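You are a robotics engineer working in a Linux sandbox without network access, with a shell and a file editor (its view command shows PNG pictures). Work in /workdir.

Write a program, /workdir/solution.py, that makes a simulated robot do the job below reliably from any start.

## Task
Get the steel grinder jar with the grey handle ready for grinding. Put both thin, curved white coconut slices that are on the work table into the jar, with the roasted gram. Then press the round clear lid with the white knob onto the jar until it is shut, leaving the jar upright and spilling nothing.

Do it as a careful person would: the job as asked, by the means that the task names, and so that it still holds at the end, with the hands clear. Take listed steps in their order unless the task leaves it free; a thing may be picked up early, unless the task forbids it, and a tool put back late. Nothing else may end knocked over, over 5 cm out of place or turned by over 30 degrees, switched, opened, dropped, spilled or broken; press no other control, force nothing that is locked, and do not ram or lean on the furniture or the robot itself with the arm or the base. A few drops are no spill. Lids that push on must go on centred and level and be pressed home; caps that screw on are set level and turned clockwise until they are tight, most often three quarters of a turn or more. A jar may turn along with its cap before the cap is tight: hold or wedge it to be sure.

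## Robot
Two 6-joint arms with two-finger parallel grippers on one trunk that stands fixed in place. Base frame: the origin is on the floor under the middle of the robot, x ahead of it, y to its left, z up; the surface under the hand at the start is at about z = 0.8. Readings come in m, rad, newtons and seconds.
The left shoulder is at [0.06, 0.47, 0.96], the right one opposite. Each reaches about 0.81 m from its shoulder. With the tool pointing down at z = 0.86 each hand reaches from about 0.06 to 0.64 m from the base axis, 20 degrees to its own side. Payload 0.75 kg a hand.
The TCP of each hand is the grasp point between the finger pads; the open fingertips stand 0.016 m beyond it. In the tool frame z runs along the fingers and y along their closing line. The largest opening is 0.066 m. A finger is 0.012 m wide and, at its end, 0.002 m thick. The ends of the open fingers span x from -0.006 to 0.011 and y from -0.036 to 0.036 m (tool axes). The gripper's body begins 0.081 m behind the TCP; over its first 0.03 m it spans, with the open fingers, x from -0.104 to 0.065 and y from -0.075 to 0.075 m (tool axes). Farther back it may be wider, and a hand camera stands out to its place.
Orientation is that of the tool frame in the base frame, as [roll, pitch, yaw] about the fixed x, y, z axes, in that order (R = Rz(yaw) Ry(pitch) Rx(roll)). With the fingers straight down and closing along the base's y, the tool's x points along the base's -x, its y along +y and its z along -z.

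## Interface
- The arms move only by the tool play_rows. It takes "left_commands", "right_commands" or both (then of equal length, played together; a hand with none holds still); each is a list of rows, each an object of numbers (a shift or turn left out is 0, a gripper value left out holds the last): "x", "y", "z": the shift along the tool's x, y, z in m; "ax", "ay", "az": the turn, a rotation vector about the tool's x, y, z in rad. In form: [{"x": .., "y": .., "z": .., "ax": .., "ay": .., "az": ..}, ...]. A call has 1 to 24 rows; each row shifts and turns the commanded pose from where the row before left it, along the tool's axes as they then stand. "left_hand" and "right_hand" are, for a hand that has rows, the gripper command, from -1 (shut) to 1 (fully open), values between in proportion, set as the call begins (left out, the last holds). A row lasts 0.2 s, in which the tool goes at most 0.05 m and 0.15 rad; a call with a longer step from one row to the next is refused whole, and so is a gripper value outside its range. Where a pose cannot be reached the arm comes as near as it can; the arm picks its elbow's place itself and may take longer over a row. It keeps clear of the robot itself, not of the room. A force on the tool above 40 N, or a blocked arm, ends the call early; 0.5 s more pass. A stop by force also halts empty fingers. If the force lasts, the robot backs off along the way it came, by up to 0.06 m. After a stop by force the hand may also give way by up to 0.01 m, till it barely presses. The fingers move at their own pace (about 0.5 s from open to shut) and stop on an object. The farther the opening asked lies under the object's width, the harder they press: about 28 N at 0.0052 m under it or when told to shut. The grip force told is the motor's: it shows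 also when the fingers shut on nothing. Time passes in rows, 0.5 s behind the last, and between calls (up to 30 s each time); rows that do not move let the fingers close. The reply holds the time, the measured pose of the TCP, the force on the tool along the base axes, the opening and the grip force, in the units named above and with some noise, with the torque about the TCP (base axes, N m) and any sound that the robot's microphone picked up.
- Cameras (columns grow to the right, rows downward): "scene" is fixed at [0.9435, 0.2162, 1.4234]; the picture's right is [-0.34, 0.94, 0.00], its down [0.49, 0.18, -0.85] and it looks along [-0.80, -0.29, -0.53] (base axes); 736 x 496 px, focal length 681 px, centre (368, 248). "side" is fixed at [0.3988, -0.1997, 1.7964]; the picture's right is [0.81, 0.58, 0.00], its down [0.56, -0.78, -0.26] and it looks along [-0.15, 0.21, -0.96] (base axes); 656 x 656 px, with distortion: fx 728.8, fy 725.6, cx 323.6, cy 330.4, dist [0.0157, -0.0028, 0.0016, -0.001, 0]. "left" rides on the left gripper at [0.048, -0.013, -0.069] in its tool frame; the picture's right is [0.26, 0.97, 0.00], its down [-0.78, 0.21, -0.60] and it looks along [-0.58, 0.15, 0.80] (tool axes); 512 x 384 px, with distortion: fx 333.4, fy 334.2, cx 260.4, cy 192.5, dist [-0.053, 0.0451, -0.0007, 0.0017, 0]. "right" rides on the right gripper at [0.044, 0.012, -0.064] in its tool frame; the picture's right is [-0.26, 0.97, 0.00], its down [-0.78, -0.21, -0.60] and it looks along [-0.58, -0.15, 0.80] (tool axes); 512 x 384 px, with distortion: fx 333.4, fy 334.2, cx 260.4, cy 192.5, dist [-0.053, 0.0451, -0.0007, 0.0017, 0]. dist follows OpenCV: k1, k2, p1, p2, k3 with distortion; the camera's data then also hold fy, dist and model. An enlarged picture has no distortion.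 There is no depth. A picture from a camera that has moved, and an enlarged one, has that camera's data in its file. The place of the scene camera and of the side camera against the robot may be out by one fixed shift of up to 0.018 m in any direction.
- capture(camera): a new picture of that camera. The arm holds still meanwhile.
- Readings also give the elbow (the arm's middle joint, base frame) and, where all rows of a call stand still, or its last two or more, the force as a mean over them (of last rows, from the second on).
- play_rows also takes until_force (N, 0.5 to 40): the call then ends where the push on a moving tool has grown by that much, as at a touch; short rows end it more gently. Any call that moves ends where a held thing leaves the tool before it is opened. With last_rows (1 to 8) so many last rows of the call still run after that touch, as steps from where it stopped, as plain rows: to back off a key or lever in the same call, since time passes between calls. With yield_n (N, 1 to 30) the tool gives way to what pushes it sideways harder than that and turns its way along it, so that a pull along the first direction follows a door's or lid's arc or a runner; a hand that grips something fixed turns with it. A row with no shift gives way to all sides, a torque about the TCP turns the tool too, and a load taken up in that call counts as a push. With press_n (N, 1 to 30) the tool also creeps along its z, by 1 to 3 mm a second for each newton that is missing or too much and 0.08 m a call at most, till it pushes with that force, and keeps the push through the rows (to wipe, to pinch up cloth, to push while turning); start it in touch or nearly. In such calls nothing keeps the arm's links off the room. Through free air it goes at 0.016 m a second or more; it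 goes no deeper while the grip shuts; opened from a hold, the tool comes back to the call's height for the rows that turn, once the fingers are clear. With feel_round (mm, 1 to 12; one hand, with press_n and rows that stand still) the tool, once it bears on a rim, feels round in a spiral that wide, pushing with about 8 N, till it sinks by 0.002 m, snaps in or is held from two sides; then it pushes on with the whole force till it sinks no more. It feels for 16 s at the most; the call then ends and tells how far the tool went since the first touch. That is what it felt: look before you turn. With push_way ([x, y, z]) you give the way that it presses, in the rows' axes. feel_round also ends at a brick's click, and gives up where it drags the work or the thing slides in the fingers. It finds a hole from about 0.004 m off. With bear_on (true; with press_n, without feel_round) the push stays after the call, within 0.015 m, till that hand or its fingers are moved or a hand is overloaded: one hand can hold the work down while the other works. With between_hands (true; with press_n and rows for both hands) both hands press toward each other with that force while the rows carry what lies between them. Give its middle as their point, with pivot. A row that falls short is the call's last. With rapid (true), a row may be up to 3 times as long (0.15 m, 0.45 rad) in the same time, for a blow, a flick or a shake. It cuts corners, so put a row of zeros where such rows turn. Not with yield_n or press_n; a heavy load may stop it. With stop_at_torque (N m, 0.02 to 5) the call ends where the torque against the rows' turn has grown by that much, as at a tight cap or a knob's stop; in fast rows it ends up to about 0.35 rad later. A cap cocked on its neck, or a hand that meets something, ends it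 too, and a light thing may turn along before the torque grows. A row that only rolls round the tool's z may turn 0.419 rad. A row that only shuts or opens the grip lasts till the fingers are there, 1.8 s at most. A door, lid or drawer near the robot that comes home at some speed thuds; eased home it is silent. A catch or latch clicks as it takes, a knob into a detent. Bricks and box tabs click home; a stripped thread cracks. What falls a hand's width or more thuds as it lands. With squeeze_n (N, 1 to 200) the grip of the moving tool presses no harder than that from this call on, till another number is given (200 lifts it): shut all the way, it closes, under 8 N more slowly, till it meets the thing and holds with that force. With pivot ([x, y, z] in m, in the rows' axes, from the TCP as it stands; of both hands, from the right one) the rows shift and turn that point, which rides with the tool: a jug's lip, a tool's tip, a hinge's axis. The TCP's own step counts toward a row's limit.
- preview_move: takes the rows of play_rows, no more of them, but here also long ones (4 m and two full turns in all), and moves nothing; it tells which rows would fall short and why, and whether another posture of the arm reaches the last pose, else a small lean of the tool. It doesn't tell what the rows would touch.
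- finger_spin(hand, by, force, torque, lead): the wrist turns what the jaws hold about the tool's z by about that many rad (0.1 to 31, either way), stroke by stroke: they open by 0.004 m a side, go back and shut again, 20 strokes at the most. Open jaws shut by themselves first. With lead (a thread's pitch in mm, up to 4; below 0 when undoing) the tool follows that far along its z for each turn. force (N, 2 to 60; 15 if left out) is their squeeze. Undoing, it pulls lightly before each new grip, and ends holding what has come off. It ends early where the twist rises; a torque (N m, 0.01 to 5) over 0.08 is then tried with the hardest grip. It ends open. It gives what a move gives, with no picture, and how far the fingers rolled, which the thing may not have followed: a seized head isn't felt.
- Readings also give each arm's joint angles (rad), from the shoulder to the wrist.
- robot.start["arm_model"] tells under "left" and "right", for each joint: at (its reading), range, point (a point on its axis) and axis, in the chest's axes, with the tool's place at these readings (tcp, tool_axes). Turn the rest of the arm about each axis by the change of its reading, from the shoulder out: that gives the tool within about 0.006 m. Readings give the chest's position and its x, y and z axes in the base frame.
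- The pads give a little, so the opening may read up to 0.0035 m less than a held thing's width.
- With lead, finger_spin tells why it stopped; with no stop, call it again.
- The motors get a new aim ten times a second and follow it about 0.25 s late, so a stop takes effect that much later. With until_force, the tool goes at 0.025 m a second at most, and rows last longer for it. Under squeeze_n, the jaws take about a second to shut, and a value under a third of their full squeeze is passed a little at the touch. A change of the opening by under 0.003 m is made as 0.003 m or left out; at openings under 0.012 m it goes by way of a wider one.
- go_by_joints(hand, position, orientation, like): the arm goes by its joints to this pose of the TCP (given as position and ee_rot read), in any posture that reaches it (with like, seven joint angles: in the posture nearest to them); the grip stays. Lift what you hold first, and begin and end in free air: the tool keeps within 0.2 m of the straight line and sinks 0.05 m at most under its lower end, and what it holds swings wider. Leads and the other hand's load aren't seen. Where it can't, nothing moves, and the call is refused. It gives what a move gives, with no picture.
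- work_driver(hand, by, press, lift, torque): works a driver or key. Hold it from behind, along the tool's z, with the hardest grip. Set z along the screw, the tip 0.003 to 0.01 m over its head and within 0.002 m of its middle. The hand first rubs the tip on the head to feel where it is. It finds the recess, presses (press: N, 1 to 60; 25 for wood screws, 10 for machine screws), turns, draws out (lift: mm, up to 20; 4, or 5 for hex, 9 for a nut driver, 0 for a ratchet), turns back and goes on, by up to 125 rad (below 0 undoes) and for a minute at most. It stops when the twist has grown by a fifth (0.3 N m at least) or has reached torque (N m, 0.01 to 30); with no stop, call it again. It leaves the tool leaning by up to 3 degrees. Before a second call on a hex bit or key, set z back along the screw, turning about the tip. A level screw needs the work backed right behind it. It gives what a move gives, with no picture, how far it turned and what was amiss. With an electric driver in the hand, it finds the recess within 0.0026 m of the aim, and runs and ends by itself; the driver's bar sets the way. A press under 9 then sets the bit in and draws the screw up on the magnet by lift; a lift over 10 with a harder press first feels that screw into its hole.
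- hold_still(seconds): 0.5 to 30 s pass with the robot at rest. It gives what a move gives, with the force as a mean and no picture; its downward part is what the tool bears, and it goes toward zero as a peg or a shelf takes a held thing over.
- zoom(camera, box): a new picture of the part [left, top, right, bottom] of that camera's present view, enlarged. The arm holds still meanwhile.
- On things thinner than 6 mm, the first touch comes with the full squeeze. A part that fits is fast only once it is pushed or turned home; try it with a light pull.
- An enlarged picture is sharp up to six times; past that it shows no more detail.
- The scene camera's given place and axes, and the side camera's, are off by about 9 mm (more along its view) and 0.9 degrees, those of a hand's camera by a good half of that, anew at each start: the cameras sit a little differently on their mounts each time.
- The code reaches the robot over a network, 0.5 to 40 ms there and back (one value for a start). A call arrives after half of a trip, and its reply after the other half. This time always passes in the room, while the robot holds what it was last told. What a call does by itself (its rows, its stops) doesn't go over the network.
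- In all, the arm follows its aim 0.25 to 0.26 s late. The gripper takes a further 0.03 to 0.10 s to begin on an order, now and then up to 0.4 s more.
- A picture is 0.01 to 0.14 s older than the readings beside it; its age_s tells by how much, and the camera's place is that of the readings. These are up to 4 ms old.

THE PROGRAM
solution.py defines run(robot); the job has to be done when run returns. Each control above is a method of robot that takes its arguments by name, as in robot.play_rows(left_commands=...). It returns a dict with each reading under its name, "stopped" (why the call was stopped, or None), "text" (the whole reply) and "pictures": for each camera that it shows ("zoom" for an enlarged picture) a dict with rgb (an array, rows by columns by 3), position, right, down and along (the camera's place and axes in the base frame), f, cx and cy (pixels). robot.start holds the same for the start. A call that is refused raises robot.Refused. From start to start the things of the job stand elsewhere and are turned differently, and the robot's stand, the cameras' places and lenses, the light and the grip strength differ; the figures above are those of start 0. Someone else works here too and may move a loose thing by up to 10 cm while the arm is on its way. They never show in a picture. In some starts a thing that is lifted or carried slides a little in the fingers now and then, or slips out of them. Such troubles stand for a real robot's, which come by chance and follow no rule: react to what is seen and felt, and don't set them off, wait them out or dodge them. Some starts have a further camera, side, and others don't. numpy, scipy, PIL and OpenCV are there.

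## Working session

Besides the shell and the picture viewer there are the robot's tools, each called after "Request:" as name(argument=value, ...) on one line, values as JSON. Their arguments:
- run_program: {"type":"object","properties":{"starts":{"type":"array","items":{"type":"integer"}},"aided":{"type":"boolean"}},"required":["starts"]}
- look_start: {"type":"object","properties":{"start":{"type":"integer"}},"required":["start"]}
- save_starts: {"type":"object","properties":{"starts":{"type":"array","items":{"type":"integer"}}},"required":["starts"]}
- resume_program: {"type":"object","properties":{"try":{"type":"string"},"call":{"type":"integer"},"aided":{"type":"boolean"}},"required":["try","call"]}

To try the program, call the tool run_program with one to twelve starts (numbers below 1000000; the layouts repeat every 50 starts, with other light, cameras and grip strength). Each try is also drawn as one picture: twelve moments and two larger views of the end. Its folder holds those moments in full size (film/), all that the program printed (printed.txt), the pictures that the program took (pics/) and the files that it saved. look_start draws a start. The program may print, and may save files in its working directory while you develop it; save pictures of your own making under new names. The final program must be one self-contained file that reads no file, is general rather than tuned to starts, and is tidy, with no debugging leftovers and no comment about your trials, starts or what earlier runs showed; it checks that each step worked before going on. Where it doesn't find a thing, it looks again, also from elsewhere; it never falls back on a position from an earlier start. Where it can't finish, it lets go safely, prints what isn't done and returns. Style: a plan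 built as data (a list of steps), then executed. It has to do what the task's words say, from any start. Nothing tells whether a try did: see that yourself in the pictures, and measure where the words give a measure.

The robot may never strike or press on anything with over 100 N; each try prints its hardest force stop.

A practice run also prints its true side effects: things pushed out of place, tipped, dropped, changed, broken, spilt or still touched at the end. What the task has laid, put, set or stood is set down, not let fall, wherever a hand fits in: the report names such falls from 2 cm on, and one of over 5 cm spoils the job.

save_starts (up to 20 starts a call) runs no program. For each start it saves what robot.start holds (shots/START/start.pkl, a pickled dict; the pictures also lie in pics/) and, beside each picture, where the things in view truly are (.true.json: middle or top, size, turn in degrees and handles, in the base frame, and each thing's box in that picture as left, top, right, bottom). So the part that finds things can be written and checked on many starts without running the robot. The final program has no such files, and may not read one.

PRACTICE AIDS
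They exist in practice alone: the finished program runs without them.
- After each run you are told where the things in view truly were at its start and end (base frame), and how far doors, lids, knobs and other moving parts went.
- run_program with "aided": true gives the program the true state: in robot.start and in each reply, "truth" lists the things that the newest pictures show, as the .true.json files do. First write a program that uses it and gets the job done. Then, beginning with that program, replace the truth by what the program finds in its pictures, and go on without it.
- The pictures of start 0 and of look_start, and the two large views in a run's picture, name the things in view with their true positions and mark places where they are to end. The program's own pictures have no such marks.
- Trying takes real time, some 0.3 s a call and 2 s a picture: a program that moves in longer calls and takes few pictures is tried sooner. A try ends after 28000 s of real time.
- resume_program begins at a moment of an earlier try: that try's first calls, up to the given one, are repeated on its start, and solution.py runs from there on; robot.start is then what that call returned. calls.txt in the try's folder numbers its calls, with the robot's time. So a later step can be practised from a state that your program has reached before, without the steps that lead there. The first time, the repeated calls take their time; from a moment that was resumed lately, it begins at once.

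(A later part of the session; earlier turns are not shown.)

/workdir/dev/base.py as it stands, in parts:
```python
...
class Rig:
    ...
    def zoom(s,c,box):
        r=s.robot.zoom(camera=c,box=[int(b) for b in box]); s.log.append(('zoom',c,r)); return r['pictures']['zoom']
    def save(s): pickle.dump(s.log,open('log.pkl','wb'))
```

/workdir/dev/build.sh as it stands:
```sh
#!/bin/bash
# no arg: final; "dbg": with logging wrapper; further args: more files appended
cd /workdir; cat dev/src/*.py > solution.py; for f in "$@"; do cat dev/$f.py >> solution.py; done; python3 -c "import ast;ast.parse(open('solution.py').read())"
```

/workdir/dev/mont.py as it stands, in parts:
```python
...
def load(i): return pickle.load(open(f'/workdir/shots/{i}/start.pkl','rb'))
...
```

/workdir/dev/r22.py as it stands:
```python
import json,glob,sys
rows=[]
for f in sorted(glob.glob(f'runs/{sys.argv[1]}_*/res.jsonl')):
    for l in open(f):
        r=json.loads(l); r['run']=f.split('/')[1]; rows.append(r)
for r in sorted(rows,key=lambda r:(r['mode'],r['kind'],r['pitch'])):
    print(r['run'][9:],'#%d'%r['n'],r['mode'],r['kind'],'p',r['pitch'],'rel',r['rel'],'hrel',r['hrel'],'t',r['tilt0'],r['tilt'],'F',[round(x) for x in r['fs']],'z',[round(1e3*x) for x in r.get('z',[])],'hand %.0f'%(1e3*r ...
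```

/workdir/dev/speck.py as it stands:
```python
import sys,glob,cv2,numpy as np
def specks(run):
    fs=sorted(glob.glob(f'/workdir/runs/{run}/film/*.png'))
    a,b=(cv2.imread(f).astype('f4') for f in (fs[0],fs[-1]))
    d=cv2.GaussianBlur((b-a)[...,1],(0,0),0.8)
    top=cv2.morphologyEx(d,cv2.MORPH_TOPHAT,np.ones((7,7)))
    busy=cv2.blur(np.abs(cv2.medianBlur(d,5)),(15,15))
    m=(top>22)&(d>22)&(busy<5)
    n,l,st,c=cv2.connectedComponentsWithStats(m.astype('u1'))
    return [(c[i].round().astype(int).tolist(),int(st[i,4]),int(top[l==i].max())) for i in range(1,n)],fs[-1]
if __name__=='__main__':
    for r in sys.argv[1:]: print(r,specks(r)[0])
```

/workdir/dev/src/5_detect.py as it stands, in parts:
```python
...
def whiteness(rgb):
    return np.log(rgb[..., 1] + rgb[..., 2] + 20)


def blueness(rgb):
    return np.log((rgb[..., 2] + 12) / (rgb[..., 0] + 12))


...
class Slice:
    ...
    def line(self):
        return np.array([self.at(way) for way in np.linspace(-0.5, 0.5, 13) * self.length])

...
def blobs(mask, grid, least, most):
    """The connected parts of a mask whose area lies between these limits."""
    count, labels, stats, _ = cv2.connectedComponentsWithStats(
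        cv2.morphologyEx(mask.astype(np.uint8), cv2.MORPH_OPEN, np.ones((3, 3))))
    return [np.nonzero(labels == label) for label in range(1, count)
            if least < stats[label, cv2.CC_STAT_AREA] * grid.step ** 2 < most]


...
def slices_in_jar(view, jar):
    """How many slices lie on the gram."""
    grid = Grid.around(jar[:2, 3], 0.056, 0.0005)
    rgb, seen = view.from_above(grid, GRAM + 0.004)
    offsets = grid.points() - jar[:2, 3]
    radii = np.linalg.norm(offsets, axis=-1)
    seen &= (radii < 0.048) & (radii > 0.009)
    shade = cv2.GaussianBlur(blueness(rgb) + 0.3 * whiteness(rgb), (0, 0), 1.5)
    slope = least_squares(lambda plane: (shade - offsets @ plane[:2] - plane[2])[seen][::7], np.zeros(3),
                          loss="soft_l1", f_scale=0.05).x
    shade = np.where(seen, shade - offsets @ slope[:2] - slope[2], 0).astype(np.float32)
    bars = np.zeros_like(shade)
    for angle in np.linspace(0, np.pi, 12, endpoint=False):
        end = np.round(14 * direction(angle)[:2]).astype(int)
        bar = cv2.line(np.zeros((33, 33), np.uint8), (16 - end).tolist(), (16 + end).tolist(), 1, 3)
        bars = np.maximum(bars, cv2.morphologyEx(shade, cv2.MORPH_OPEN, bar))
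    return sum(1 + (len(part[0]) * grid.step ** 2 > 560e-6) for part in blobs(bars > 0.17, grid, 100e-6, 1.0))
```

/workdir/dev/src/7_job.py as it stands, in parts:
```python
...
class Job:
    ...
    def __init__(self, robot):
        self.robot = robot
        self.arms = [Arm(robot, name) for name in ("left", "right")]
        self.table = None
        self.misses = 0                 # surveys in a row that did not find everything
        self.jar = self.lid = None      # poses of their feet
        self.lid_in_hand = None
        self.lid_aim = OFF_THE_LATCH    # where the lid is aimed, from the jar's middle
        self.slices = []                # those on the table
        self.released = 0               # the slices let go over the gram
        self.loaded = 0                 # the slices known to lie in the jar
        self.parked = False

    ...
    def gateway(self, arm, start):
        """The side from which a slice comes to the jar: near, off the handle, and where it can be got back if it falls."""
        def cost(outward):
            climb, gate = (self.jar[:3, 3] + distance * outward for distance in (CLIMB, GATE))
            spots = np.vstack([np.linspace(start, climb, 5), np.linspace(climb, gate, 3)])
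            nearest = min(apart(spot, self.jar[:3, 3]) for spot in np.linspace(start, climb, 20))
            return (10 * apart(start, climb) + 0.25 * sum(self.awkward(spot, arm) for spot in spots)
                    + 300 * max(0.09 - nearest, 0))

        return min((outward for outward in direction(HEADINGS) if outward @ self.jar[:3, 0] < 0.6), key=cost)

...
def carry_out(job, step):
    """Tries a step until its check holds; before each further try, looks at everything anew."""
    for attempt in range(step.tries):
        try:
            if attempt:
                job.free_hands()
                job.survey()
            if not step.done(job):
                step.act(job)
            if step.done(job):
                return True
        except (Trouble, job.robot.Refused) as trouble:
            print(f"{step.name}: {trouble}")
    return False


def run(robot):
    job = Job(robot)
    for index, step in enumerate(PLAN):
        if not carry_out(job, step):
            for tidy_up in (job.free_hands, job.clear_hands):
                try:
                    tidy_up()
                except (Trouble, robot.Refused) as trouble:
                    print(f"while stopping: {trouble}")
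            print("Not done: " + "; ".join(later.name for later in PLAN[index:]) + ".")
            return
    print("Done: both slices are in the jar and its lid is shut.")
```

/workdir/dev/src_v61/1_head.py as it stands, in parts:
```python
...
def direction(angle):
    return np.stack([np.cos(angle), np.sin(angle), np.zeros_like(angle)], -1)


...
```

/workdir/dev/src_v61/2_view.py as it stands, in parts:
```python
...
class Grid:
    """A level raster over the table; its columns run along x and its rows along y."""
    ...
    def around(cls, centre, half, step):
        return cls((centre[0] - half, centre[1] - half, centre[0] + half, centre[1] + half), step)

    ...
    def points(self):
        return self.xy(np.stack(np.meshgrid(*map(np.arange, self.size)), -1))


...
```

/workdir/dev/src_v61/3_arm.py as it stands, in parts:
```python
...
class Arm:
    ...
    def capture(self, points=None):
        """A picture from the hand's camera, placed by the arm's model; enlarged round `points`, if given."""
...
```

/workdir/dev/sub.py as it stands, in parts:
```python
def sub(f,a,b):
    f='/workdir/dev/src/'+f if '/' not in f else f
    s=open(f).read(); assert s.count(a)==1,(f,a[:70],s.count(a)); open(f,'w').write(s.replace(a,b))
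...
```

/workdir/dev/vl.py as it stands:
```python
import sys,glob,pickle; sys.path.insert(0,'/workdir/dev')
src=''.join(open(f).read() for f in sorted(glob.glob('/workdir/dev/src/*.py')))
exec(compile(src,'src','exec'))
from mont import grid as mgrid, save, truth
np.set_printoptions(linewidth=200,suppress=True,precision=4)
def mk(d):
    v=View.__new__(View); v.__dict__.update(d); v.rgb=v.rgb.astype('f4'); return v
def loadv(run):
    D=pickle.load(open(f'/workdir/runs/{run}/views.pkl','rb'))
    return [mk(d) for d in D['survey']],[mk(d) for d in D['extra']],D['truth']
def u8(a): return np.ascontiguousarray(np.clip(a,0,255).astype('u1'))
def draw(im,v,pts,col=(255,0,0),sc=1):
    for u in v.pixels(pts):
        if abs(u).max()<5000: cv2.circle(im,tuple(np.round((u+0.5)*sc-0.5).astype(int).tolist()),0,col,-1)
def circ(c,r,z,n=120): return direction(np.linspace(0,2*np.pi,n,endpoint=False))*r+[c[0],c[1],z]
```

```bash
cd /workdir; python3 dev/r22.py 045 | grep " top"; cat > dev/t6.py <<'E'
exec(open('dev/vl.py').read())
D=pickle.load(open('dev/jars.pkl','rb'))
grid=Grid.around([0,0],.056,.0005); offsets=grid.points(); radii=np.linalg.norm(offsets,axis=-1)
def feat(rgb,seen,f,L,W):
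    rgb=rgb.astype('f4'); seen=seen&(radii<.048)&(radii>.009)
    shade=cv2.GaussianBlur(f(rgb),(0,0),1.5)
    slope=least_squares(lambda p:(shade-offsets@p[:2]-p[2])[seen][::7],np.zeros(3),loss='soft_l1',f_scale=.05).x
    shade=np.where(seen,shade-offsets@slope[:2]-slope[2],0).astype('f4')
    bars=np.zeros_like(shade)
    for a in np.linspace(0,np.pi,16,endpoint=False):
        end=np.round(L*direction(a)[:2]).astype(int)
        bars=np.maximum(bars,cv2.morphologyEx(shade,cv2.MORPH_OPEN,cv2.line(np.zeros((49,49),'u1'),(24-end).tolist(),(24+end).tolist(),1,W)))
    return bars
F={'old':lambda c:blueness(c)+.3*whiteness(c),'bg':lambda c:np.log((c[...,2]+12)/(c[...,1]+12)),
   'mag':lambda c:np.log((c[...,2]+12)/(c[...,1]+12))+.4*np.log((c[...,0]+12)/(c[...,1]+12))}
if __name__=='__main__':
  for name,L,W in (('old',14,3),('bg',14,3),('bg',14,1),('bg',18,1),('mag',14,3),('mag',14,1),('mag',18,1)):
    B=[feat(r,s,F[name],L,W) for _,r,s,n in D]
    for th in ((.17,) if name=='old' else (.04,.055,.07,.09)):
      for least,big in ((100e-6,560e-6),(60e-6,560e-6)):
        got=[min(2,sum(1+(len(p[0])*.0005**2>big) for p in blobs(b>th,grid,least,1.))) for b in B]
        print(name,L,W,th,least,'under',sum(g<d[3] for g,d in zip(got,D)),'over',sum(g>d[3] for g,d in zip(got,D)))
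E
OMP_NUM_THREADS=1 python3 dev/t6.py
```

```text
20 #88 top 4 p -30 rel 153 hrel -89 t 7 7 F [4, 10, 10, 12, 8] z [4, 4, 4, 4, 2] hand 66 went [57, -1] 
24 #90 top 4 p -30 rel 51 hrel 47 t 8 8 F [4, 6, 4, 3, 2] z [3, 0, 1, 4, 3] hand 60 went [0, 2] 
12 #94 top 4 p -15 rel 177 hrel 146 t 8 8 F [6, -1, 0, 0, -4] z [3, 3, 3, 3, -1] hand 63 went [40, 0] 
12 #181 top 4 p -15 rel -141 hrel 15 t 8 8 F [4, -6, -6, -6, -7] z [4, 1, 5, 3, 4] hand 60 went [0, 1] 
12 #38 top 4 p 0 rel -59 hrel -173 t 8 8 F [4, -1, -6, -6, -6] z [3, 3, -1, 0, 3] hand 59 went [2, 0] 
20 #177 top 4 p 0 rel 63 hrel -150 t 7 7 F [4, -3, 2, 1, -2] z [3, 3, 3, 3, 3] hand 61 went [36, 4] 
24 #39 top 4 p 15 rel 61 hrel -71 t 8 8 F [4, 3, 2, 2, 3] z [3, 0, 3, 3, 2] hand 60 went [2, 2] 
24 #197 top 4 p 15 rel 41 hrel -96 t 8 8 F [4, 7, -8, -7, 2] z [3, -1, 0, 4, 3] hand 59 went [0, 1] 
20 #204 top 4 p 30 rel 140 hrel 42 t 7 7 F [6, 14, 13, 8, 11] z [3, 2, 2, 2, 2] hand 60 went [59, -1] 
24 #171 top 4 p 30 rel 63 hrel -160 t 8 8 F [3, 7, 2, 3, 2] z [3, -1, 1, 3, 3] hand 59 went [1, 2] 
12 #396 top 5 p -30 rel 179 hrel -156 t 15 15 F [5, -4, -6, -7, -8] z [2, 0, 0, 1, 2] hand 61 went [2, -1] 
27 #90 top 5 p -30 rel -141 hrel -22 t 15 15 F [5, -2, -3, -2, -2] z [2, 2, 2, 2, 2] hand 60 went [59, -1] 
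20 #284 top 5 p -15 rel 17 hrel -26 t 15 15 F [4, 0, -4, -6, -5] z [4, 3, 1, 1, 4] hand 59 went [15, 1] 
20 #402 top 5 p -15 rel -95 hrel 5 t 15 15 F [5, -2, -1, -2, -4] z [3, 3, 3, 3, 3] hand 59 went [56, -2] 
24 #223 top 5 p 0 rel 8 hrel 45 t 34 15 F [3, 0, 1, -1, -2] z [2, 2, 2, 2, 2] hand 60 went [58, -3] 
24 #360 top 5 p 0 rel 158 hrel -25 t 15 15 F [5, 16, 13, 14, 14] z [2, 2, 2, 2, 2] hand 60 went [62, 2] 
20 #345 top 5 p 30 rel 32 hrel -45 t 15 15 F [5, 2, -2, -4, -6] z [3, 3, 0, 0, 0] hand 62 went [16, 2] 
24 #276 top 5 p 30 rel -19 hrel 93 t 15 15 F [6, 0, 0, -1, -1] z [3, 2, 2, 2, 2] hand 61 went [60, -1] 
27 #206 top 5 p 30 rel 2 hrel -148 t 15 15 F [4, 8, 3, 3, 2] z [3, 0, 2, 2, 3] hand 60 went [2, 0] 
20 #40 topn 4 p -30 rel 147 hrel -89 t 8 7 F [3, 9] z [4, 1] hand 52 went [6, 2] 
27 #39 topn 4 p -15 rel 131 hrel 70 t 8 8 F [8, 8] z [3, 3] hand 59 went [57, 3] 
27 #64 topn 4 p -15 rel 133 hrel -137 t 8 7 F [5, 8] z [3, 3] hand 58 went [55, 1] 
12 #210 topn 4 p 15 rel -109 hrel 93 t 8 8 F [3, 9] z [3, -1] hand 50 went [3, -1] 
24 #64 topn 4 p 15 rel 4 hrel -169 t 8 8 F [4, 8] z [4, 0] hand 42 went [-1, 3] 
24 #119 topn 4 p 15 rel 60 hrel -110 t 8 8 F [6, 3] z [3, 1] hand 57 went [21, 7] 
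24 #145 topn 4 p 15 rel 21 hrel -148 t 8 8 F [5, 8] z [3, -1] hand 44 went [-2, 3] 
12 #370 topn 5 p -30 rel 96 hrel -95 t 15 15 F [5, 8] z [3, 1] hand 49 went [47, -10] 
20 #231 topn 5 p -30 rel 9 hrel -68 t 34 15 F [5, 9] z [3, 2] hand 50 went [56, -4] 
20 #314 topn 5 p -30 rel 17 hrel -175 t 15 15 F [3, 9] z [3, 2] hand 52 went [58, -1] 
12 #233 topn 5 p -15 rel -113 hrel 158 t 34 34 F [3, 9] z [2, -1] hand 49 went [10, -6] 
27 #262 topn 5 p -15 rel -24 hrel -38 t 15 15 F [6, 4] z [3, 0] hand 55 went [18, 3] 
12 #347 topn 5 p 15 rel -74 hrel -157 t 15 15 F [6, 8] z [2, -1] hand 57 went [23, -1] 
24 #252 topn 5 p 30 rel -17 hrel -144 t 15 15 F [5, 8] z [2, 1] hand 49 went [59, -2] 
24 #335 topn 5 p 30 rel -65 hrel 44 t 15 15 F [6, 10] z [2, 2] hand 52 went [58, -4] 
27 #234 topn 5 p 30 rel 91 hrel 119 t 15 15 F [3, 7] z [3, 4] hand 57 went [57, 1] 
old 14 3 0.17 0.0001 under 8 over 1
old 14 3 0.17 6e-05 under 5 over 3
bg 14 3 0.04 0.0001 under 0 over 29
bg 14 3 0.04 6e-05 under 0 over 53
bg 14 3 0.055 0.0001 under 2 over 7
bg 14 3 0.055 6e-05 under 0 over 16
bg 14 3 0.07 0.0001 under 6 over 0
bg 14 3 0.07 6e-05 under 3 over 0
bg 14 3 0.09 0.0001 under 8 over 1
bg 14 3 0.09 6e-05 under 7 over 1
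bg 14 1 0.04 0.0001 under 0 over 60
bg 14 1 0.04 6e-05 under 0 over 67
bg 14 1 0.055 0.0001 under 0 over 23
bg 14 1 0.055 6e-05 under 0 over 51
bg 14 1 0.07 0.0001 under 4 over 1
bg 14 1 0.07 6e-05 under 2 over 10
bg 14 1 0.09 0.0001 under 6 over 0
bg 14 1 0.09 6e-05 under 3 over 0
bg 18 1 0.04 0.0001 under 0 over 39
bg 18 1 0.04 6e-05 under 0 over 51
bg 18 1 0.055 0.0001 under 4 over 8
bg 18 1 0.055 6e-05 under 2 over 14
bg 18 1 0.07 0.0001 under 6 over 0
bg 18 1 0.07 6e-05 under 4 over 1
bg 18 1 0.09 0.0001 under 8 over 0
bg 18 1 0.09 6e-05 under 5 over 0
mag 14 3 0.04 0.0001 under 0 over 7
mag 14 3 0.04 6e-05 under 0 over 16
mag 14 3 0.055 0.0001 under 7 over 0
mag 14 3 0.055 6e-05 under 4 over 0
mag 14 3 0.07 0.0001 under 8 over 0
mag 14 3 0.07 6e-05 under 7 over 0
mag 14 3 0.09 0.0001 under 13 over 2
mag 14 3 0.09 6e-05 under 11 over 2
mag 14 1 0.04 0.0001 under 0 over 24
mag 14 1 0.04 6e-05 under 0 over 52
mag 14 1 0.055 0.0001 under 4 over 1
mag 14 1 0.055 6e-05 under 2 over 5
mag 14 1 0.07 0.0001 under 6 over 0
mag 14 1 0.07 6e-05 under 3 over 0
mag 14 1 0.09 0.0001 under 11 over 1
mag 14 1 0.09 6e-05 under 6 over 1
mag 18 1 0.04 0.0001 under 2 over 9
mag 18 1 0.04 6e-05 under 1 over 16
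mag 18 1 0.055 0.0001 under 5 over 0
mag 18 1 0.055 6e-05 under 3 over 0
mag 18 1 0.07 0.0001 under 8 over 0
mag 18 1 0.07 6e-05 under 5 over 0
mag 18 1 0.09 0.0001 under 13 over 1
mag 18 1 0.09 6e-05 under 12 over 1
```

```bash
cd /workdir; python3 - <<'E'
import sys; sys.path.insert(0,'dev')
from sub import sub,between
sub('5_detect.py','''    """How many slices lie on the gram."""''','''    """How many slices lie on the gram; neither their flesh nor their skin is as yellow as that."""''')
sub('5_detect.py','''    shade = cv2.GaussianBlur(blueness(rgb) + 0.3 * whiteness(rgb), (0, 0), 1.5)
    slope''','''    shade = cv2.GaussianBlur(np.log((rgb[..., 2] + 12) / (rgb[..., 1] + 12)), (0, 0), 1.5)
    slope''')
sub('5_detect.py','''    for angle in np.linspace(0, np.pi, 12, endpoint=False):
        end''','''    for angle in np.linspace(0, np.pi, 16, endpoint=False):
        end''')
sub('5_detect.py','blobs(bars > 0.17, grid, 100e-6, 1.0)','blobs(bars > 0.075, grid, 60e-6, 1.0)')
E
cat > dev/t7.py <<'E'
exec(open('dev/vl.py').read())
D=pickle.load(open('dev/jars.pkl','rb'))
class V:
    def __init__(s,r,m): s.r,s.m=r,m
    def from_above(s,*a): return s.r.astype('f4'),s.m.copy()
bad=[(run,n,g) for run,r,m,n in D if (g:=slices_in_jar(V(r,m),np.eye(4)))!=n]
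print(len(D),bad)
E
OMP_NUM_THREADS=1 python3 dev/t7.py; dev/build.sh; awk 'length>120{print FILENAME":"FNR": "length}' dev/src/*.py; python3 -m pyflakes solution.py; python3 - <<'E'
import ast,re
s=open('/workdir/solution.py').read(); t=ast.parse(s)
names=set()
for n in ast.walk(t):
    if isinstance(n,(ast.FunctionDef,ast.ClassDef)): names.add(n.name)
    if isinstance(n,ast.Assign):
        for x in n.targets:
            for y in ast.walk(x):
                if isinstance(y,ast.Name): names.add(y.id)
                if isinstance(y,ast.Attribute): names.add(y.attr)
    if isinstance(n,ast.alias): names.add(n.asname or n.name)
print([n for n in names if len(re.findall(r'\b'+n+r'\b',s))<2], len(s.split('\n')))
E
```

```text
114 [('029_start1', 2, 3), ('036_start21', 2, 1), ('037_start17', 2, 3), ('037_start2', 2, 1), ('051_start8', 1, 0), ('051_start8', 2, 1)]
dev/src/7_job.py:273: 123
[] 1651
python3.13: No module named pyflakes
```

```bash
cd /workdir; python3 - <<'E'
import sys; sys.path.insert(0,'dev')
from sub import sub,between
sub('7_job.py','''"""The side from which a slice comes to the jar: near, off the handle, and where it can be got back if it falls."""''',
'''"""The side from which a slice comes to the jar: near, off the handle, and open enough to get it back."""''')
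sub('7_job.py','''        except (Trouble, job.robot.Refused) as trouble:''','''        except job.mishaps as trouble:''')
sub('7_job.py','''                except (Trouble, robot.Refused) as trouble:''','''                except job.mishaps as trouble:''')
sub('7_job.py','''        self.robot = robot
        self.arms =''','''        self.mishaps = Trouble, robot.Refused, ValueError, cv2.error    # the last two from useless pictures
        self.arms =''')
E
grep -n "job.robot\|self.robot" dev/src/7_job.py; dev/build.sh; awk 'length>120' solution.py; cp -r dev/src dev/src_v62
```

```text
(no output)
```

Request:
run_program(starts=[30,31,32,33,34,35])

```text
start 30: the program ran to its end; ended at 483 s after 245 calls; force stops 0; side effects: coconut was dropped, not set down; coconut slice was let fall 5 cm into its place; picture: runs/052_start30/film.png
truly, at the start (base frame, m): coconut slice middle [0.382, -0.146, 0.803], turned 43.0 degrees; grinder jar middle [0.374, -0.02, 0.856], turned 164.0 degrees; coconut slice middle [0.243, -0.227, 0.803], turned 16.0 degrees; lid latch middle [0.444, -0.041, 0.904], slid to 0.0 (shut 0.0, open 0.009); jar spindle middle [0.352, -0.014, 0.831], turned to -0.0 degrees (shut 0.0, open 360.0); grinder jar lid middle [0.39, 0.15, 0.823], turned -90.0 degrees
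truly, at the end (base frame, m): coconut slice middle [0.336, -0.019, 0.857], turned 67.0 degrees; grinder jar middle [0.373, -0.019, 0.856], turned 163.0 degrees; coconut slice middle [0.344, -0.031, 0.86], turned -50.0 degrees; dough ball middle [0.549, -0.536, 0.816]; dough ball middle [0.555, -0.46, 0.816]; small steel plate middle [0.575, -0.5, 0.809], turned -90.0 degrees; dough ball middle [0.614, -0.501, 0.817]
truly, parts that move: lid latch slides from 0 (shut) to 9 (open) mm: 0 at the start, 0 to 0 on the way, -0 at the end; jar spindle turns from 0 (shut) to 360 (open) degrees: -0 at the start, -0 to 0.1 on the way, 0.1 at the end
put the second slice into the jar: the right arm was stopped in row 6 (right hand): the held thing left the tool; the commanded pose is now the measured one
Done: both slices are in the jar and its lid is shut.

start 31: the program ran to its end; ended at 572 s after 301 calls; force stops 0; side effects: none; picture: runs/052_start31/film.png
truly, at the start (base frame, m): coconut slice middle [0.364, -0.117, 0.803], turned 159.0 degrees; grinder jar middle [0.38, 0.028, 0.856], turned -175.0 degrees; coconut slice middle [0.364, -0.21, 0.803], turned 90.0 degrees; lid latch middle [0.452, 0.034, 0.904], slid to 0.0 (shut 0.0, open 0.009); jar spindle middle [0.357, 0.026, 0.831], turned to -0.0 degrees (shut 0.0, open 360.0); grinder jar lid middle [0.49, 0.2, 0.823], turned -90.0 degrees
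truly, at the end (base frame, m): coconut slice middle [0.348, 0.046, 0.858], turned 168.0 degrees; grinder jar middle [0.38, 0.028, 0.856], turned -175.0 degrees; coconut slice middle [0.356, 0.018, 0.86], turned 157.0 degrees
truly, parts that move: lid latch slides from 0 (shut) to 9 (open) mm: 0 at the start, 0 to 0 on the way, 0 at the end; jar spindle turns from 0 (shut) to 360 (open) degrees: -0 at the start, -0 to -0 on the way, -0 at the end; pulse button slides from 0 (shut) to 4 (open) mm: -0 at the start, -0 to -0 on the way, -0 at the end
put the second slice into the jar: the right arm was stopped in row 7 (right hand): the held thing left the tool; the commanded pose is now the measured one
Done: both slices are in the jar and its lid is shut.

start 32: the program ran to its end; ended at 514 s after 284 calls; force stops 0; side effects: none; picture: runs/052_start32/film.png
truly, at the start (base frame, m): coconut slice middle [0.529, -0.186, 0.803], turned -39.0 degrees; grinder jar middle [0.337, 0.0, 0.856], turned -177.0 degrees; coconut slice middle [0.32, -0.125, 0.803], turned 133.0 degrees; lid latch middle [0.41, 0.003, 0.904], slid to 0.0 (shut 0.0, open 0.009); jar spindle middle [0.314, -0.001, 0.831], turned to -0.0 degrees (shut 0.0, open 360.0); grinder jar lid middle [0.44, 0.15, 0.823], turned -90.0 degrees; dough ball middle [0.599, -0.537, 0.816]
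truly, at the end (base frame, m): coconut slice middle [0.298, 0.014, 0.85], turned 6.0 degrees; grinder jar middle [0.335, 0.001, 0.856], turned -179.0 degrees; coconut slice middle [0.293, -0.026, 0.859], turned 163.0 degrees; kitchen scale tare button middle [0.567, 0.655, 0.819], slid to -0.0 (shut 0.0, open 0.002); dough ball middle [0.599, -0.537, 0.816]; dough ball middle [0.605, -0.46, 0.816]; steel bowl middle [0.615, 0.5, 0.828], turned -90.0 degrees
truly, parts that move: lid latch slides from 0 (shut) to 9 (open) mm: 0 at the start, 0 to 0 on the way, 0 at the end; jar spindle turns from 0 (shut) to 360 (open) degrees: -0 at the start, -0 to -0 on the way, -0 at the end; kitchen scale tare button slides from 0 (shut) to 2 (open) mm: -0 at the start, -0 to -0 on the way, -0 at the end; pulse button slides from 0 (shut) to 4 (open) mm: -0 at the start, -0 to -0 on the way, -0 at the end
Done: both slices are in the jar and its lid is shut.

start 33: the program ran to its end; ended at 368 s after 203 calls; force stops 0; side effects: none; picture: runs/052_start33/film.png
truly, at the start (base frame, m): coconut slice middle [0.486, -0.158, 0.803], turned 152.0 degrees; grinder jar middle [0.442, 0.029, 0.856], turned 164.0 degrees; coconut slice middle [0.282, -0.122, 0.803], turned 39.0 degrees; lid latch middle [0.512, 0.009, 0.904], slid to 0.0 (shut 0.0, open 0.009); jar spindle middle [0.42, 0.035, 0.831], turned to -0.0 degrees (shut 0.0, open 360.0); grinder jar lid middle [0.39, 0.2, 0.823], turned -90.0 degrees
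truly, at the end (base frame, m): coconut slice middle [0.439, 0.036, 0.859], turned 116.0 degrees; grinder jar middle [0.441, 0.029, 0.856], turned 164.0 degrees; coconut slice middle [0.425, 0.067, 0.858], turned 169.0 degrees; dough ball middle [0.549, -0.486, 0.816]; dough ball middle [0.555, -0.41, 0.816]; small steel plate middle [0.575, -0.45, 0.809], turned -90.0 degrees; dough ball middle [0.614, -0.451, 0.817]
truly, parts that move: lid latch slides from 0 (shut) to 9 (open) mm: 0 at the start, 0 to 0 on the way, 0 at the end; jar spindle turns from 0 (shut) to 360 (open) degrees: -0 at the start, -0 to -0 on the way, 0 at the end
Done: both slices are in the jar and its lid is shut.

start 34: the program ran to its end; ended at 757 s after 389 calls; force stops 0; side effects: none; picture: runs/052_start34/film.png
truly, at the start (base frame, m): coconut slice middle [0.514, -0.022, 0.803], turned 63.0 degrees; grinder jar middle [0.329, -0.028, 0.856], turned 1.0 degrees; coconut slice middle [0.443, -0.19, 0.803], turned -117.0 degrees; lid latch middle [0.256, -0.029, 0.904], slid to 0.0 (shut 0.0, open 0.009); jar spindle middle [0.352, -0.027, 0.831], turned to -0.0 degrees (shut 0.0, open 360.0); grinder jar lid middle [0.44, 0.15, 0.823], turned -90.0 degrees
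truly, at the end (base frame, m): coconut slice middle [0.363, -0.023, 0.859], turned 78.0 degrees; grinder jar middle [0.331, -0.027, 0.856], turned 2.0 degrees; coconut slice middle [0.38, -0.049, 0.857], turned -143.0 degrees; dough ball middle [0.599, -0.537, 0.816]; dough ball middle [0.605, -0.46, 0.816]
truly, parts that move: lid latch slides from 0 (shut) to 9 (open) mm: 0 at the start, 0 to 0 on the way, 0 at the end; jar spindle turns from 0 (shut) to 360 (open) degrees: -0 at the start, -0 to -0 on the way, -0 at the end
Done: both slices are in the jar and its lid is shut.

start 35: the program ran to its end; ended at 506 s after 281 calls; force stops 0; side effects: none; picture: runs/052_start35/film.png
truly, at the start (base frame, m): coconut slice middle [0.441, -0.222, 0.803], turned 30.0 degrees; grinder jar middle [0.29, 0.004, 0.856], turned -132.0 degrees; coconut slice middle [0.274, -0.234, 0.803], turned -163.0 degrees; lid latch middle [0.339, 0.058, 0.904], slid to 0.0 (shut 0.0, open 0.009); jar spindle middle [0.275, -0.013, 0.831], turned to -0.0 degrees (shut 0.0, open 360.0); grinder jar lid middle [0.39, 0.2, 0.823], turned -90.0 degrees
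truly, at the end (base frame, m): coconut slice middle [0.298, -0.018, 0.85], turned 50.0 degrees; grinder jar middle [0.29, 0.004, 0.856], turned -132.0 degrees; coconut slice middle [0.256, -0.022, 0.849], turned 145.0 degrees; dough ball middle [0.549, -0.486, 0.816]; dough ball middle [0.555, -0.41, 0.816]; small steel plate middle [0.575, -0.45, 0.809], turned -90.0 degrees; dough ball middle [0.614, -0.451, 0.817]
truly, parts that move: lid latch slides from 0 (shut) to 9 (open) mm: 0 at the start, 0 to 0 on the way, 0 at the end; jar spindle turns from 0 (shut) to 360 (open) degrees: -0 at the start, -0 to -0 on the way, -0 at the end; speed dial turns from 0 (shut) to 135 (open) degrees: 0 at the start, 0 to 0 on the way, 0 at the end
put the first slice into the jar: the right arm was stopped in row 2 (right hand): the held thing left the tool; the commanded pose is now the measured one
Done: both slices are in the jar and its lid is shut.
```

```bash
cd /workdir; ls runs/052_start30 runs/052_start30/film; ls runs/052_start30/pics | tail -12; grep -n "left the tool" runs/052_start30/calls.txt | cut -c1-300; sed -n 105,135p runs/052_start30/calls.txt | cut -c1-220
```

```text
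runs/052_start30:
calls.txt
film
film.png
pics
printed.txt
solution.py

runs/052_start30/film:
00_0s.png
01_25s.png
02_50s.png
03_69s.png
04_92s.png
05_132s.png
06_168s.png
07_210s.png
08_266s.png
09_320s.png
10_401s.png
11_483s.png
259_zoom.json
259_zoom.png
268_left.json
268_left.png
269_zoom.json
269_zoom.png
277_right.json
277_right.png
280_left.json
280_left.png
281_zoom.json
281_zoom.png
105 211.4 s play_rows
106 212.4 s play_rows
107 213.3 s play_rows
108 214.7 s play_rows
109 216.2 s play_rows
110 217.8 s play_rows
111 219.3 s play_rows
112 222.8 s play_rows
113 224.4 s play_rows
114 225.6 s play_rows
115 227.2 s play_rows
116 232.5 s play_rows
117 237.9 s play_rows
118 241.6 s play_rows
119 244.0 s play_rows
120 244.0 s capture
121 244.2 s zoom
122 247.3 s play_rows
123 248.3 s play_rows
124 249.8 s play_rows
125 252.2 s play_rows
126 253.8 s play_rows
127 255.3 s play_rows
128 257.1 s play_rows
129 258.6 s play_rows
130 260.2 s play_rows
131 265.5 s play_rows
132 266.4 s play_rows
133 268.0 s play_rows
134 273.4 s play_rows
135 274.3 s play_rows
```

View /workdir/runs/052_start30/film.png

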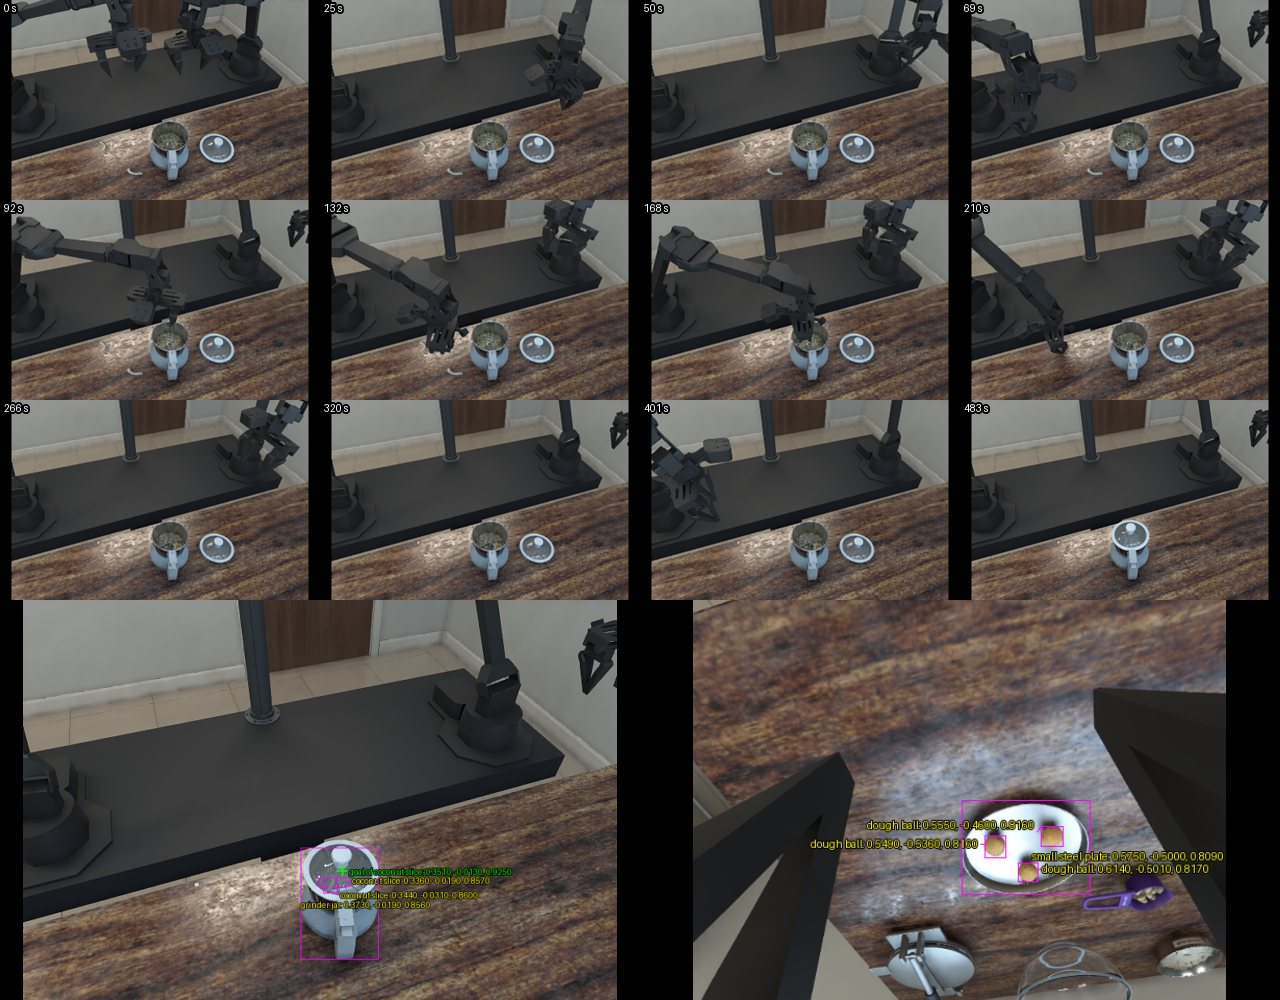

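```bash
cd /workdir; python3 dev/speck.py 052_start30; for s in 31 32 33 34 35; do python3 dev/speck.py 052_start$s; done; cat > solution.py <<'E'
def run(robot):
    s=robot.start
    print(s['t'],s.get('stopped'),s.get('right_position'),s.get('right_ee_rot'),s.get('right_gripper_width'),s.get('right_finger_force'))
    r=robot.capture(camera='right')
    for t in r.get('truth') or []:
        if 'coco' in t['name'] or 'spindle' in t['name']: print(t)
    r=robot.zoom(camera='left',box=[190,110,330,215])
E
```

```text
052_start30 [([196, 284], 19, 101)]
052_start31 [([396, 90], 1, 30), ([399, 92], 4, 34)]
052_start32 [([551, 103], 5, 31), ([436, 294], 8, 66)]
052_start33 [([208, 321], 7, 55)]
052_start34 [([459, 111], 1, 25), ([332, 233], 2, 30), ([283, 329], 3, 31)]
052_start35 [([476, 60], 8, 30)]
```

Request:
resume_program(try="052_start30", call=124, aided=true)

```text
start 30: the program ran to its end; ended at 250 s after 2 calls; force stops 0; side effects: coconut is still touched; picture: runs/053_start30/film.png
truly, at the start (base frame, m): coconut slice middle [0.382, -0.146, 0.803], turned 43.0 degrees; grinder jar middle [0.374, -0.02, 0.856], turned 164.0 degrees; coconut slice middle [0.243, -0.227, 0.803], turned 16.0 degrees; lid latch middle [0.444, -0.041, 0.904], slid to 0.0 (shut 0.0, open 0.009); jar spindle middle [0.352, -0.014, 0.831], turned to -0.0 degrees (shut 0.0, open 360.0); grinder jar lid middle [0.39, 0.15, 0.823], turned -90.0 degrees
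truly, at the end (base frame, m): coconut slice middle [0.339, -0.021, 0.858], turned 66.0 degrees; grinder jar middle [0.374, -0.02, 0.856], turned 164.0 degrees; coconut slice middle [0.368, -0.07, 0.916], turned -134.0 degrees; lid latch middle [0.444, -0.041, 0.904], slid to 0.0 (shut 0.0, open 0.009); jar spindle middle [0.352, -0.014, 0.831], turned to 0.0 degrees (shut 0.0, open 360.0); grinder jar lid middle [0.39, 0.15, 0.823], turned -90.0 degrees; tablespoon middle [0.621, -0.195, 0.809], turned -101.0 degrees
truly, parts that move: lid latch slides from 0 (shut) to 9 (open) mm: 0 at the start, 0 to 0 on the way, 0 at the end; jar spindle turns from 0 (shut) to 360 (open) degrees: -0 at the start, -0 to -0 on the way, 0 at the end; pulse button slides from 0 (shut) to 4 (open) mm: -0 at the start, -0 to -0 on the way, -0 at the end; speed dial turns from 0 (shut) to 135 (open) degrees: 0 at the start, 0 to 0 on the way, 0 at the end
249.8 None [0.3619, -0.0673, 0.9314] [3.096, 0.066, -1.15] 0.0419 6.7
{'name': 'coconut slice', 'centre': [0.339, -0.021, 0.858], 'size': [0.052, 0.018, 0.01], 'yaw': 66.0, 'tilt': 53, 'foot_top_z': [0.847, 0.868]}
{'name': 'coconut slice', 'centre': [0.368, -0.07, 0.916], 'size': [0.043, 0.024, 0.005], 'yaw': -134.0, 'tilt': 6, 'foot_top_z': [0.911, 0.92]}
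{'name': 'jar spindle', 'centre': [0.352, -0.014, 0.831], 'moves': 'turns', 'axis': [0.0, 0.0, 1.0], 'pivot': [0.352, -0.014, 0.8], 'now': 0.0, 'shut_open': [0.0, 360.0]}
```

```bash
cd /workdir; dev/build.sh; cat > dev/cross.py <<'E'
import re,glob,sys,numpy as np
for f in sorted(glob.glob('runs/0%s*/log.txt'%(sys.argv[1] if len(sys.argv)>1 else '[45][0179]'))):
    if f<'runs/047': continue
    L=open(f).read().split('\n')
    for i,l in enumerate(L):
        if ' carried ' in l:
            p=re.search(r'pitch (\S+) roll (\S+)',l).groups(); out=[]; hz=[]; kind=None; ok=False; jar=None
            for m in L[i+1:i+60]:
                if ' jar True' in m: jar=np.array([float(x) for x in re.search(r'\[(.*)\]',m).group(1).split()])
                if '!!' in m or 'carried' in m or 'set down' in m: break
                if 'lowered' in m: ok=True; break
                h=re.search(r'#\d+\s+[lr] \[(.*?)\].* w (\S+)',m)
                if h and jar is not None: c=[float(x) for x in h.group(1).split()]; hz.append((round(np.hypot(*(c[:2]-jar))),round(c[2]-900,1))); kind='T' if float(h.group(2))>.02 else 'G'
                t=re.search(r'truth coconut slice(\S+) \[(.*)\]',m)
                if t and jar is not None and kind and (t.group(1)=='0.043')==(kind=='T'): z=float(t.group(2).split()[2]); out.append(round(z*1e3-900)) if z>.9 else 0
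            if ok: print(f[5:-8],kind,p,[h for h in hz if h[1]>12],out)
E
python3 dev/cross.py | sort -k2,2
```

```text
047_start1 G ('19', '20') [(79, 43.3), (76, 45.7), (59, 43.3), (32, 46.5), (31, 29.2)] [32, 34, 32, 35, 17]
047_start19 G ('29', '-10') [(78, 49.1), (75, 48.8), (74, 49.4), (75, 47.9), (76, 48.2), (60, 50.4), (29, 48.9), (27, 31.7)] [39, 38, 39, 37, 37, 40, 38, 21]
047_start27 G ('0', '-20') [(78, 39.2), (75, 38.5), (59, 38.5), (32, 37.9), (30, 20.9)] [27, 26, 27, 26, 9]
047_start5 G ('29', '-10') [(77, 47.6), (74, 46.5), (57, 45.9), (25, 46.8), (23, 29.8)] [37, 36, 35, 36, 19]
047_start9 G ('29', '10') [(77, 47.0), (76, 47.7), (58, 45.3), (34, 47.9), (32, 31.4)] [37, 37, 35, 37, 21]
049_start16 G ('0', '-10') [(67, 35.2), (66, 35.1), (48, 39.1), (19, 36.2), (17, 19.1)] [23, 24, 28, 25, 7]
049_start21 G ('28', '20') [(79, 39.4), (77, 39.9), (60, 39.2), (33, 39.6), (31, 24.5)] [30, 31, 30, 30, 15]
049_start24 G ('0', '0') [(72, 37.1), (70, 35.9), (53, 34.4), (36, 34.2), (35, 20.3)] [27, 26, 25, 25, 11]
049_start25 G ('29', '-10') [(78, 39.1), (75, 38.8), (56, 40.1), (26, 37.7), (24, 22.1)] [29, 29, 30, 28, 12]
049_start28 G ('0', '10') [(74, 37.8), (73, 35.4), (56, 36.1), (25, 35.3), (22, 18.4)] [26, 24, 25, 24, 7]
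049_start4 G ('0', '0') [(72, 38.0), (71, 34.7), (53, 35.2), (30, 34.9), (29, 16.4)] [28, 25, 26, 25, 7]
050_start0 G ('0', '10') [(76, 35.7), (74, 35.8), (55, 35.1), (18, 35.9), (16, 18.2)] [23, 23, 23, 23, 6]
050_start12 G ('29', '10') [(76, 37.2), (76, 37.8), (57, 39.6), (28, 37.9), (28, 21.1)] [29, 29, 31, 29, 12]
050_start26 G ('0', '20') [(77, 36.6), (76, 35.0), (75, 36.5), (77, 32.4), (78, 34.4), (76, 35.6), (58, 39.1), (41, 34.8), (40, 19.7)] [28, 27, 28, 24, 25, 26, 30, 26, 11]
050_start6 G ('0', '-20') [(73, 37.6), (70, 35.4), (52, 36.1), (21, 35.3), (20, 19.3)] [28, 26, 27, 26, 10]
051_start10 G ('0', '-10') [(73, 35.2), (69, 36.6), (70, 36.0), (53, 33.4), (26, 35.8), (25, 19.1)] [25, 27, 26, 23, 26, 9]
051_start12 G ('29', '10') [(76, 39.8), (74, 40.0), (76, 37.6), (60, 36.2), (32, 39.2), (30, 21.9)] [31, 32, 29, 28, 31, 13]
051_start26 G ('0', '20') [(77, 40.6), (75, 38.1), (76, 33.9), (76, 33.5), (77, 32.9), (76, 35.3), (58, 42.1), (32, 35.6), (31, 18.7)] [32, 29, 25, 24, 23, 26, 33, 26, 10]
051_start5 G ('19', '20') [(78, 39.3), (76, 38.8), (58, 36.6), (32, 37.6), (30, 21.5)] [27, 26, 24, 25, 9]
051_start7 G ('0', '0') [(69, 36.4), (69, 35.3), (51, 33.9), (31, 35.1), (28, 17.2)] [25, 24, 23, 24, 6]
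051_start8 G ('0', '0') [(73, 38.9), (72, 33.6), (72, 35.6), (55, 35.0), (30, 34.7), (27, 17.8)] [28, 22, 24, 24, 23, 6]
049_start21 None ('0', '0') [] []
047_start1 T ('30', '0') [(76, 26.2), (74, 28.7), (58, 27.5), (27, 28.8), (26, 19.4)] [15, 18, 17, 18, 8]
047_start19 T ('30', '0') [(77, 32.0), (74, 33.0), (57, 32.7), (35, 32.6), (32, 25.8)] [18, 19, 19, 19, 12]
047_start27 T ('20', '0') [(73, 29.9), (72, 31.4), (55, 30.5), (32, 31.2), (30, 22.7)] [16, 18, 17, 17, 9]
047_start5 T ('30', '0') [(77, 33.4), (75, 33.1), (73, 33.9), (73, 33.2), (75, 31.2), (75, 30.8), (59, 35.4), (34, 33.4), (32, 25.5)] [21, 21, 22, 21, 19, 18, 23, 21, 13]
047_start9 T ('30', '0') [(76, 34.9), (74, 33.0), (73, 33.8), (76, 30.7), (74, 32.1), (58, 34.3), (33, 32.4), (31, 25.2)] [19, 17, 18, 15, 16, 18, 16, 9]
049_start16 T ('10', '0') [(71, 26.7), (70, 30.5), (69, 26.4), (69, 27.0), (70, 27.3), (53, 30.6), (23, 27.9), (22, 17.0)] [15, 19, 15, 16, 16, 19, 17, 6]
049_start2 T ('10', '0') [(73, 25.2), (70, 28.2), (53, 26.6), (22, 26.3), (21, 20.6)] [13, 17, 15, 15, 9]
049_start21 T ('0', '0') [(68, 29.0), (67, 25.0), (67, 27.7), (68, 27.5), (51, 25.6), (24, 26.9), (24, 19.3)] [18, 14, 16, 16, 14, 15, 8]
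049_start24 T ('0', '0') [(73, 27.1), (55, 25.3), (32, 26.9), (30, 17.6)] [15, 13, 14, 5]
049_start25 T ('30', '0') [(77, 34.1), (75, 32.8), (58, 33.0), (37, 33.6), (35, 24.9)] [23, 22, 22, 22, 14]
049_start28 T ('10', '0') [(72, 30.7), (70, 28.2), (52, 29.1), (22, 29.7), (22, 19.0)] [19, 16, 17, 18, 7]
049_start4 T ('0', '0') [(73, 31.0), (73, 26.9), (54, 24.8), (29, 26.3), (28, 18.5)] [19, 15, 13, 14, 7]
050_start0 T ('10', '0') [(73, 24.6), (68, 28.6), (70, 27.1), (53, 27.9), (32, 27.8), (30, 19.0)] [10, 14, 13, 13, 13, 4]
050_start26 T ('20', '0') [(74, 32.0), (73, 31.3), (54, 31.3), (36, 30.8), (33, 21.2)] [19, 18, 18, 17, 8]
050_start3 T ('10', '0') [(72, 31.8), (70, 29.6), (52, 28.6), (21, 28.7), (22, 18.9)] [20, 17, 16, 17, 7]
050_start6 T ('20', '0') [(74, 34.0), (72, 32.2), (55, 30.5), (30, 30.5), (28, 23.9)] [21, 19, 17, 17, 10]
051_start10 T ('10', '0') [(72, 29.4), (71, 28.5), (52, 28.1), (22, 29.2), (21, 21.4)] [17, 16, 15, 16, 8]
051_start26 T ('20', '0') [(74, 31.6), (72, 32.2), (54, 30.9), (31, 30.8), (29, 24.1)] [19, 19, 18, 17, 11]
051_start5 T ('30', '0') [(77, 32.9), (74, 33.3), (57, 32.6), (34, 34.1), (32, 23.6)] [19, 19, 19, 20, 10]
051_start7 T ('0', '0') [(67, 29.5), (67, 26.6), (50, 26.2), (22, 26.3), (22, 16.2)] [18, 15, 15, 15, 5]
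051_start8 T ('0', '0') [(71, 28.7), (69, 25.9), (51, 26.9), (21, 25.2), (21, 14.1)] [18, 15, 16, 14, 3]
```

```bash
cd /workdir; cat > dev/ends.py <<'E'
import sys,glob,numpy as np,cv2
from PIL import Image
cols=[]
for r in sys.argv[1:]:
    a=np.array(Image.open(sorted(glob.glob(f'runs/{r}/film/*.png'))[-1]).convert('RGB'))
    z=np.array(Image.open(sorted(glob.glob(f'runs/{r}/pics/*_zoom.png'),key=lambda p:int(p.split('/')[-1].split('_')[0]))[-1]).convert('RGB'))
    a=cv2.resize(a,(400,270),interpolation=cv2.INTER_AREA); z=cv2.resize(z,(400,300),interpolation=cv2.INTER_AREA)
    cv2.putText(a,r,(5,18),0,.6,(255,255,0),2); cols.append(np.vstack([a,z]))
n=(len(cols)+1)//2; cols+=[cols[0]*0]*(2*n-len(cols))
Image.fromarray(np.vstack([np.hstack(cols[:n]),np.hstack(cols[n:])])).save('dev/a.png')
E
python3 dev/ends.py 052_start{30,31,32,33,34,35}; cmp solution.py runs/052_start30/solution.py && echo same
```

```text
same
```

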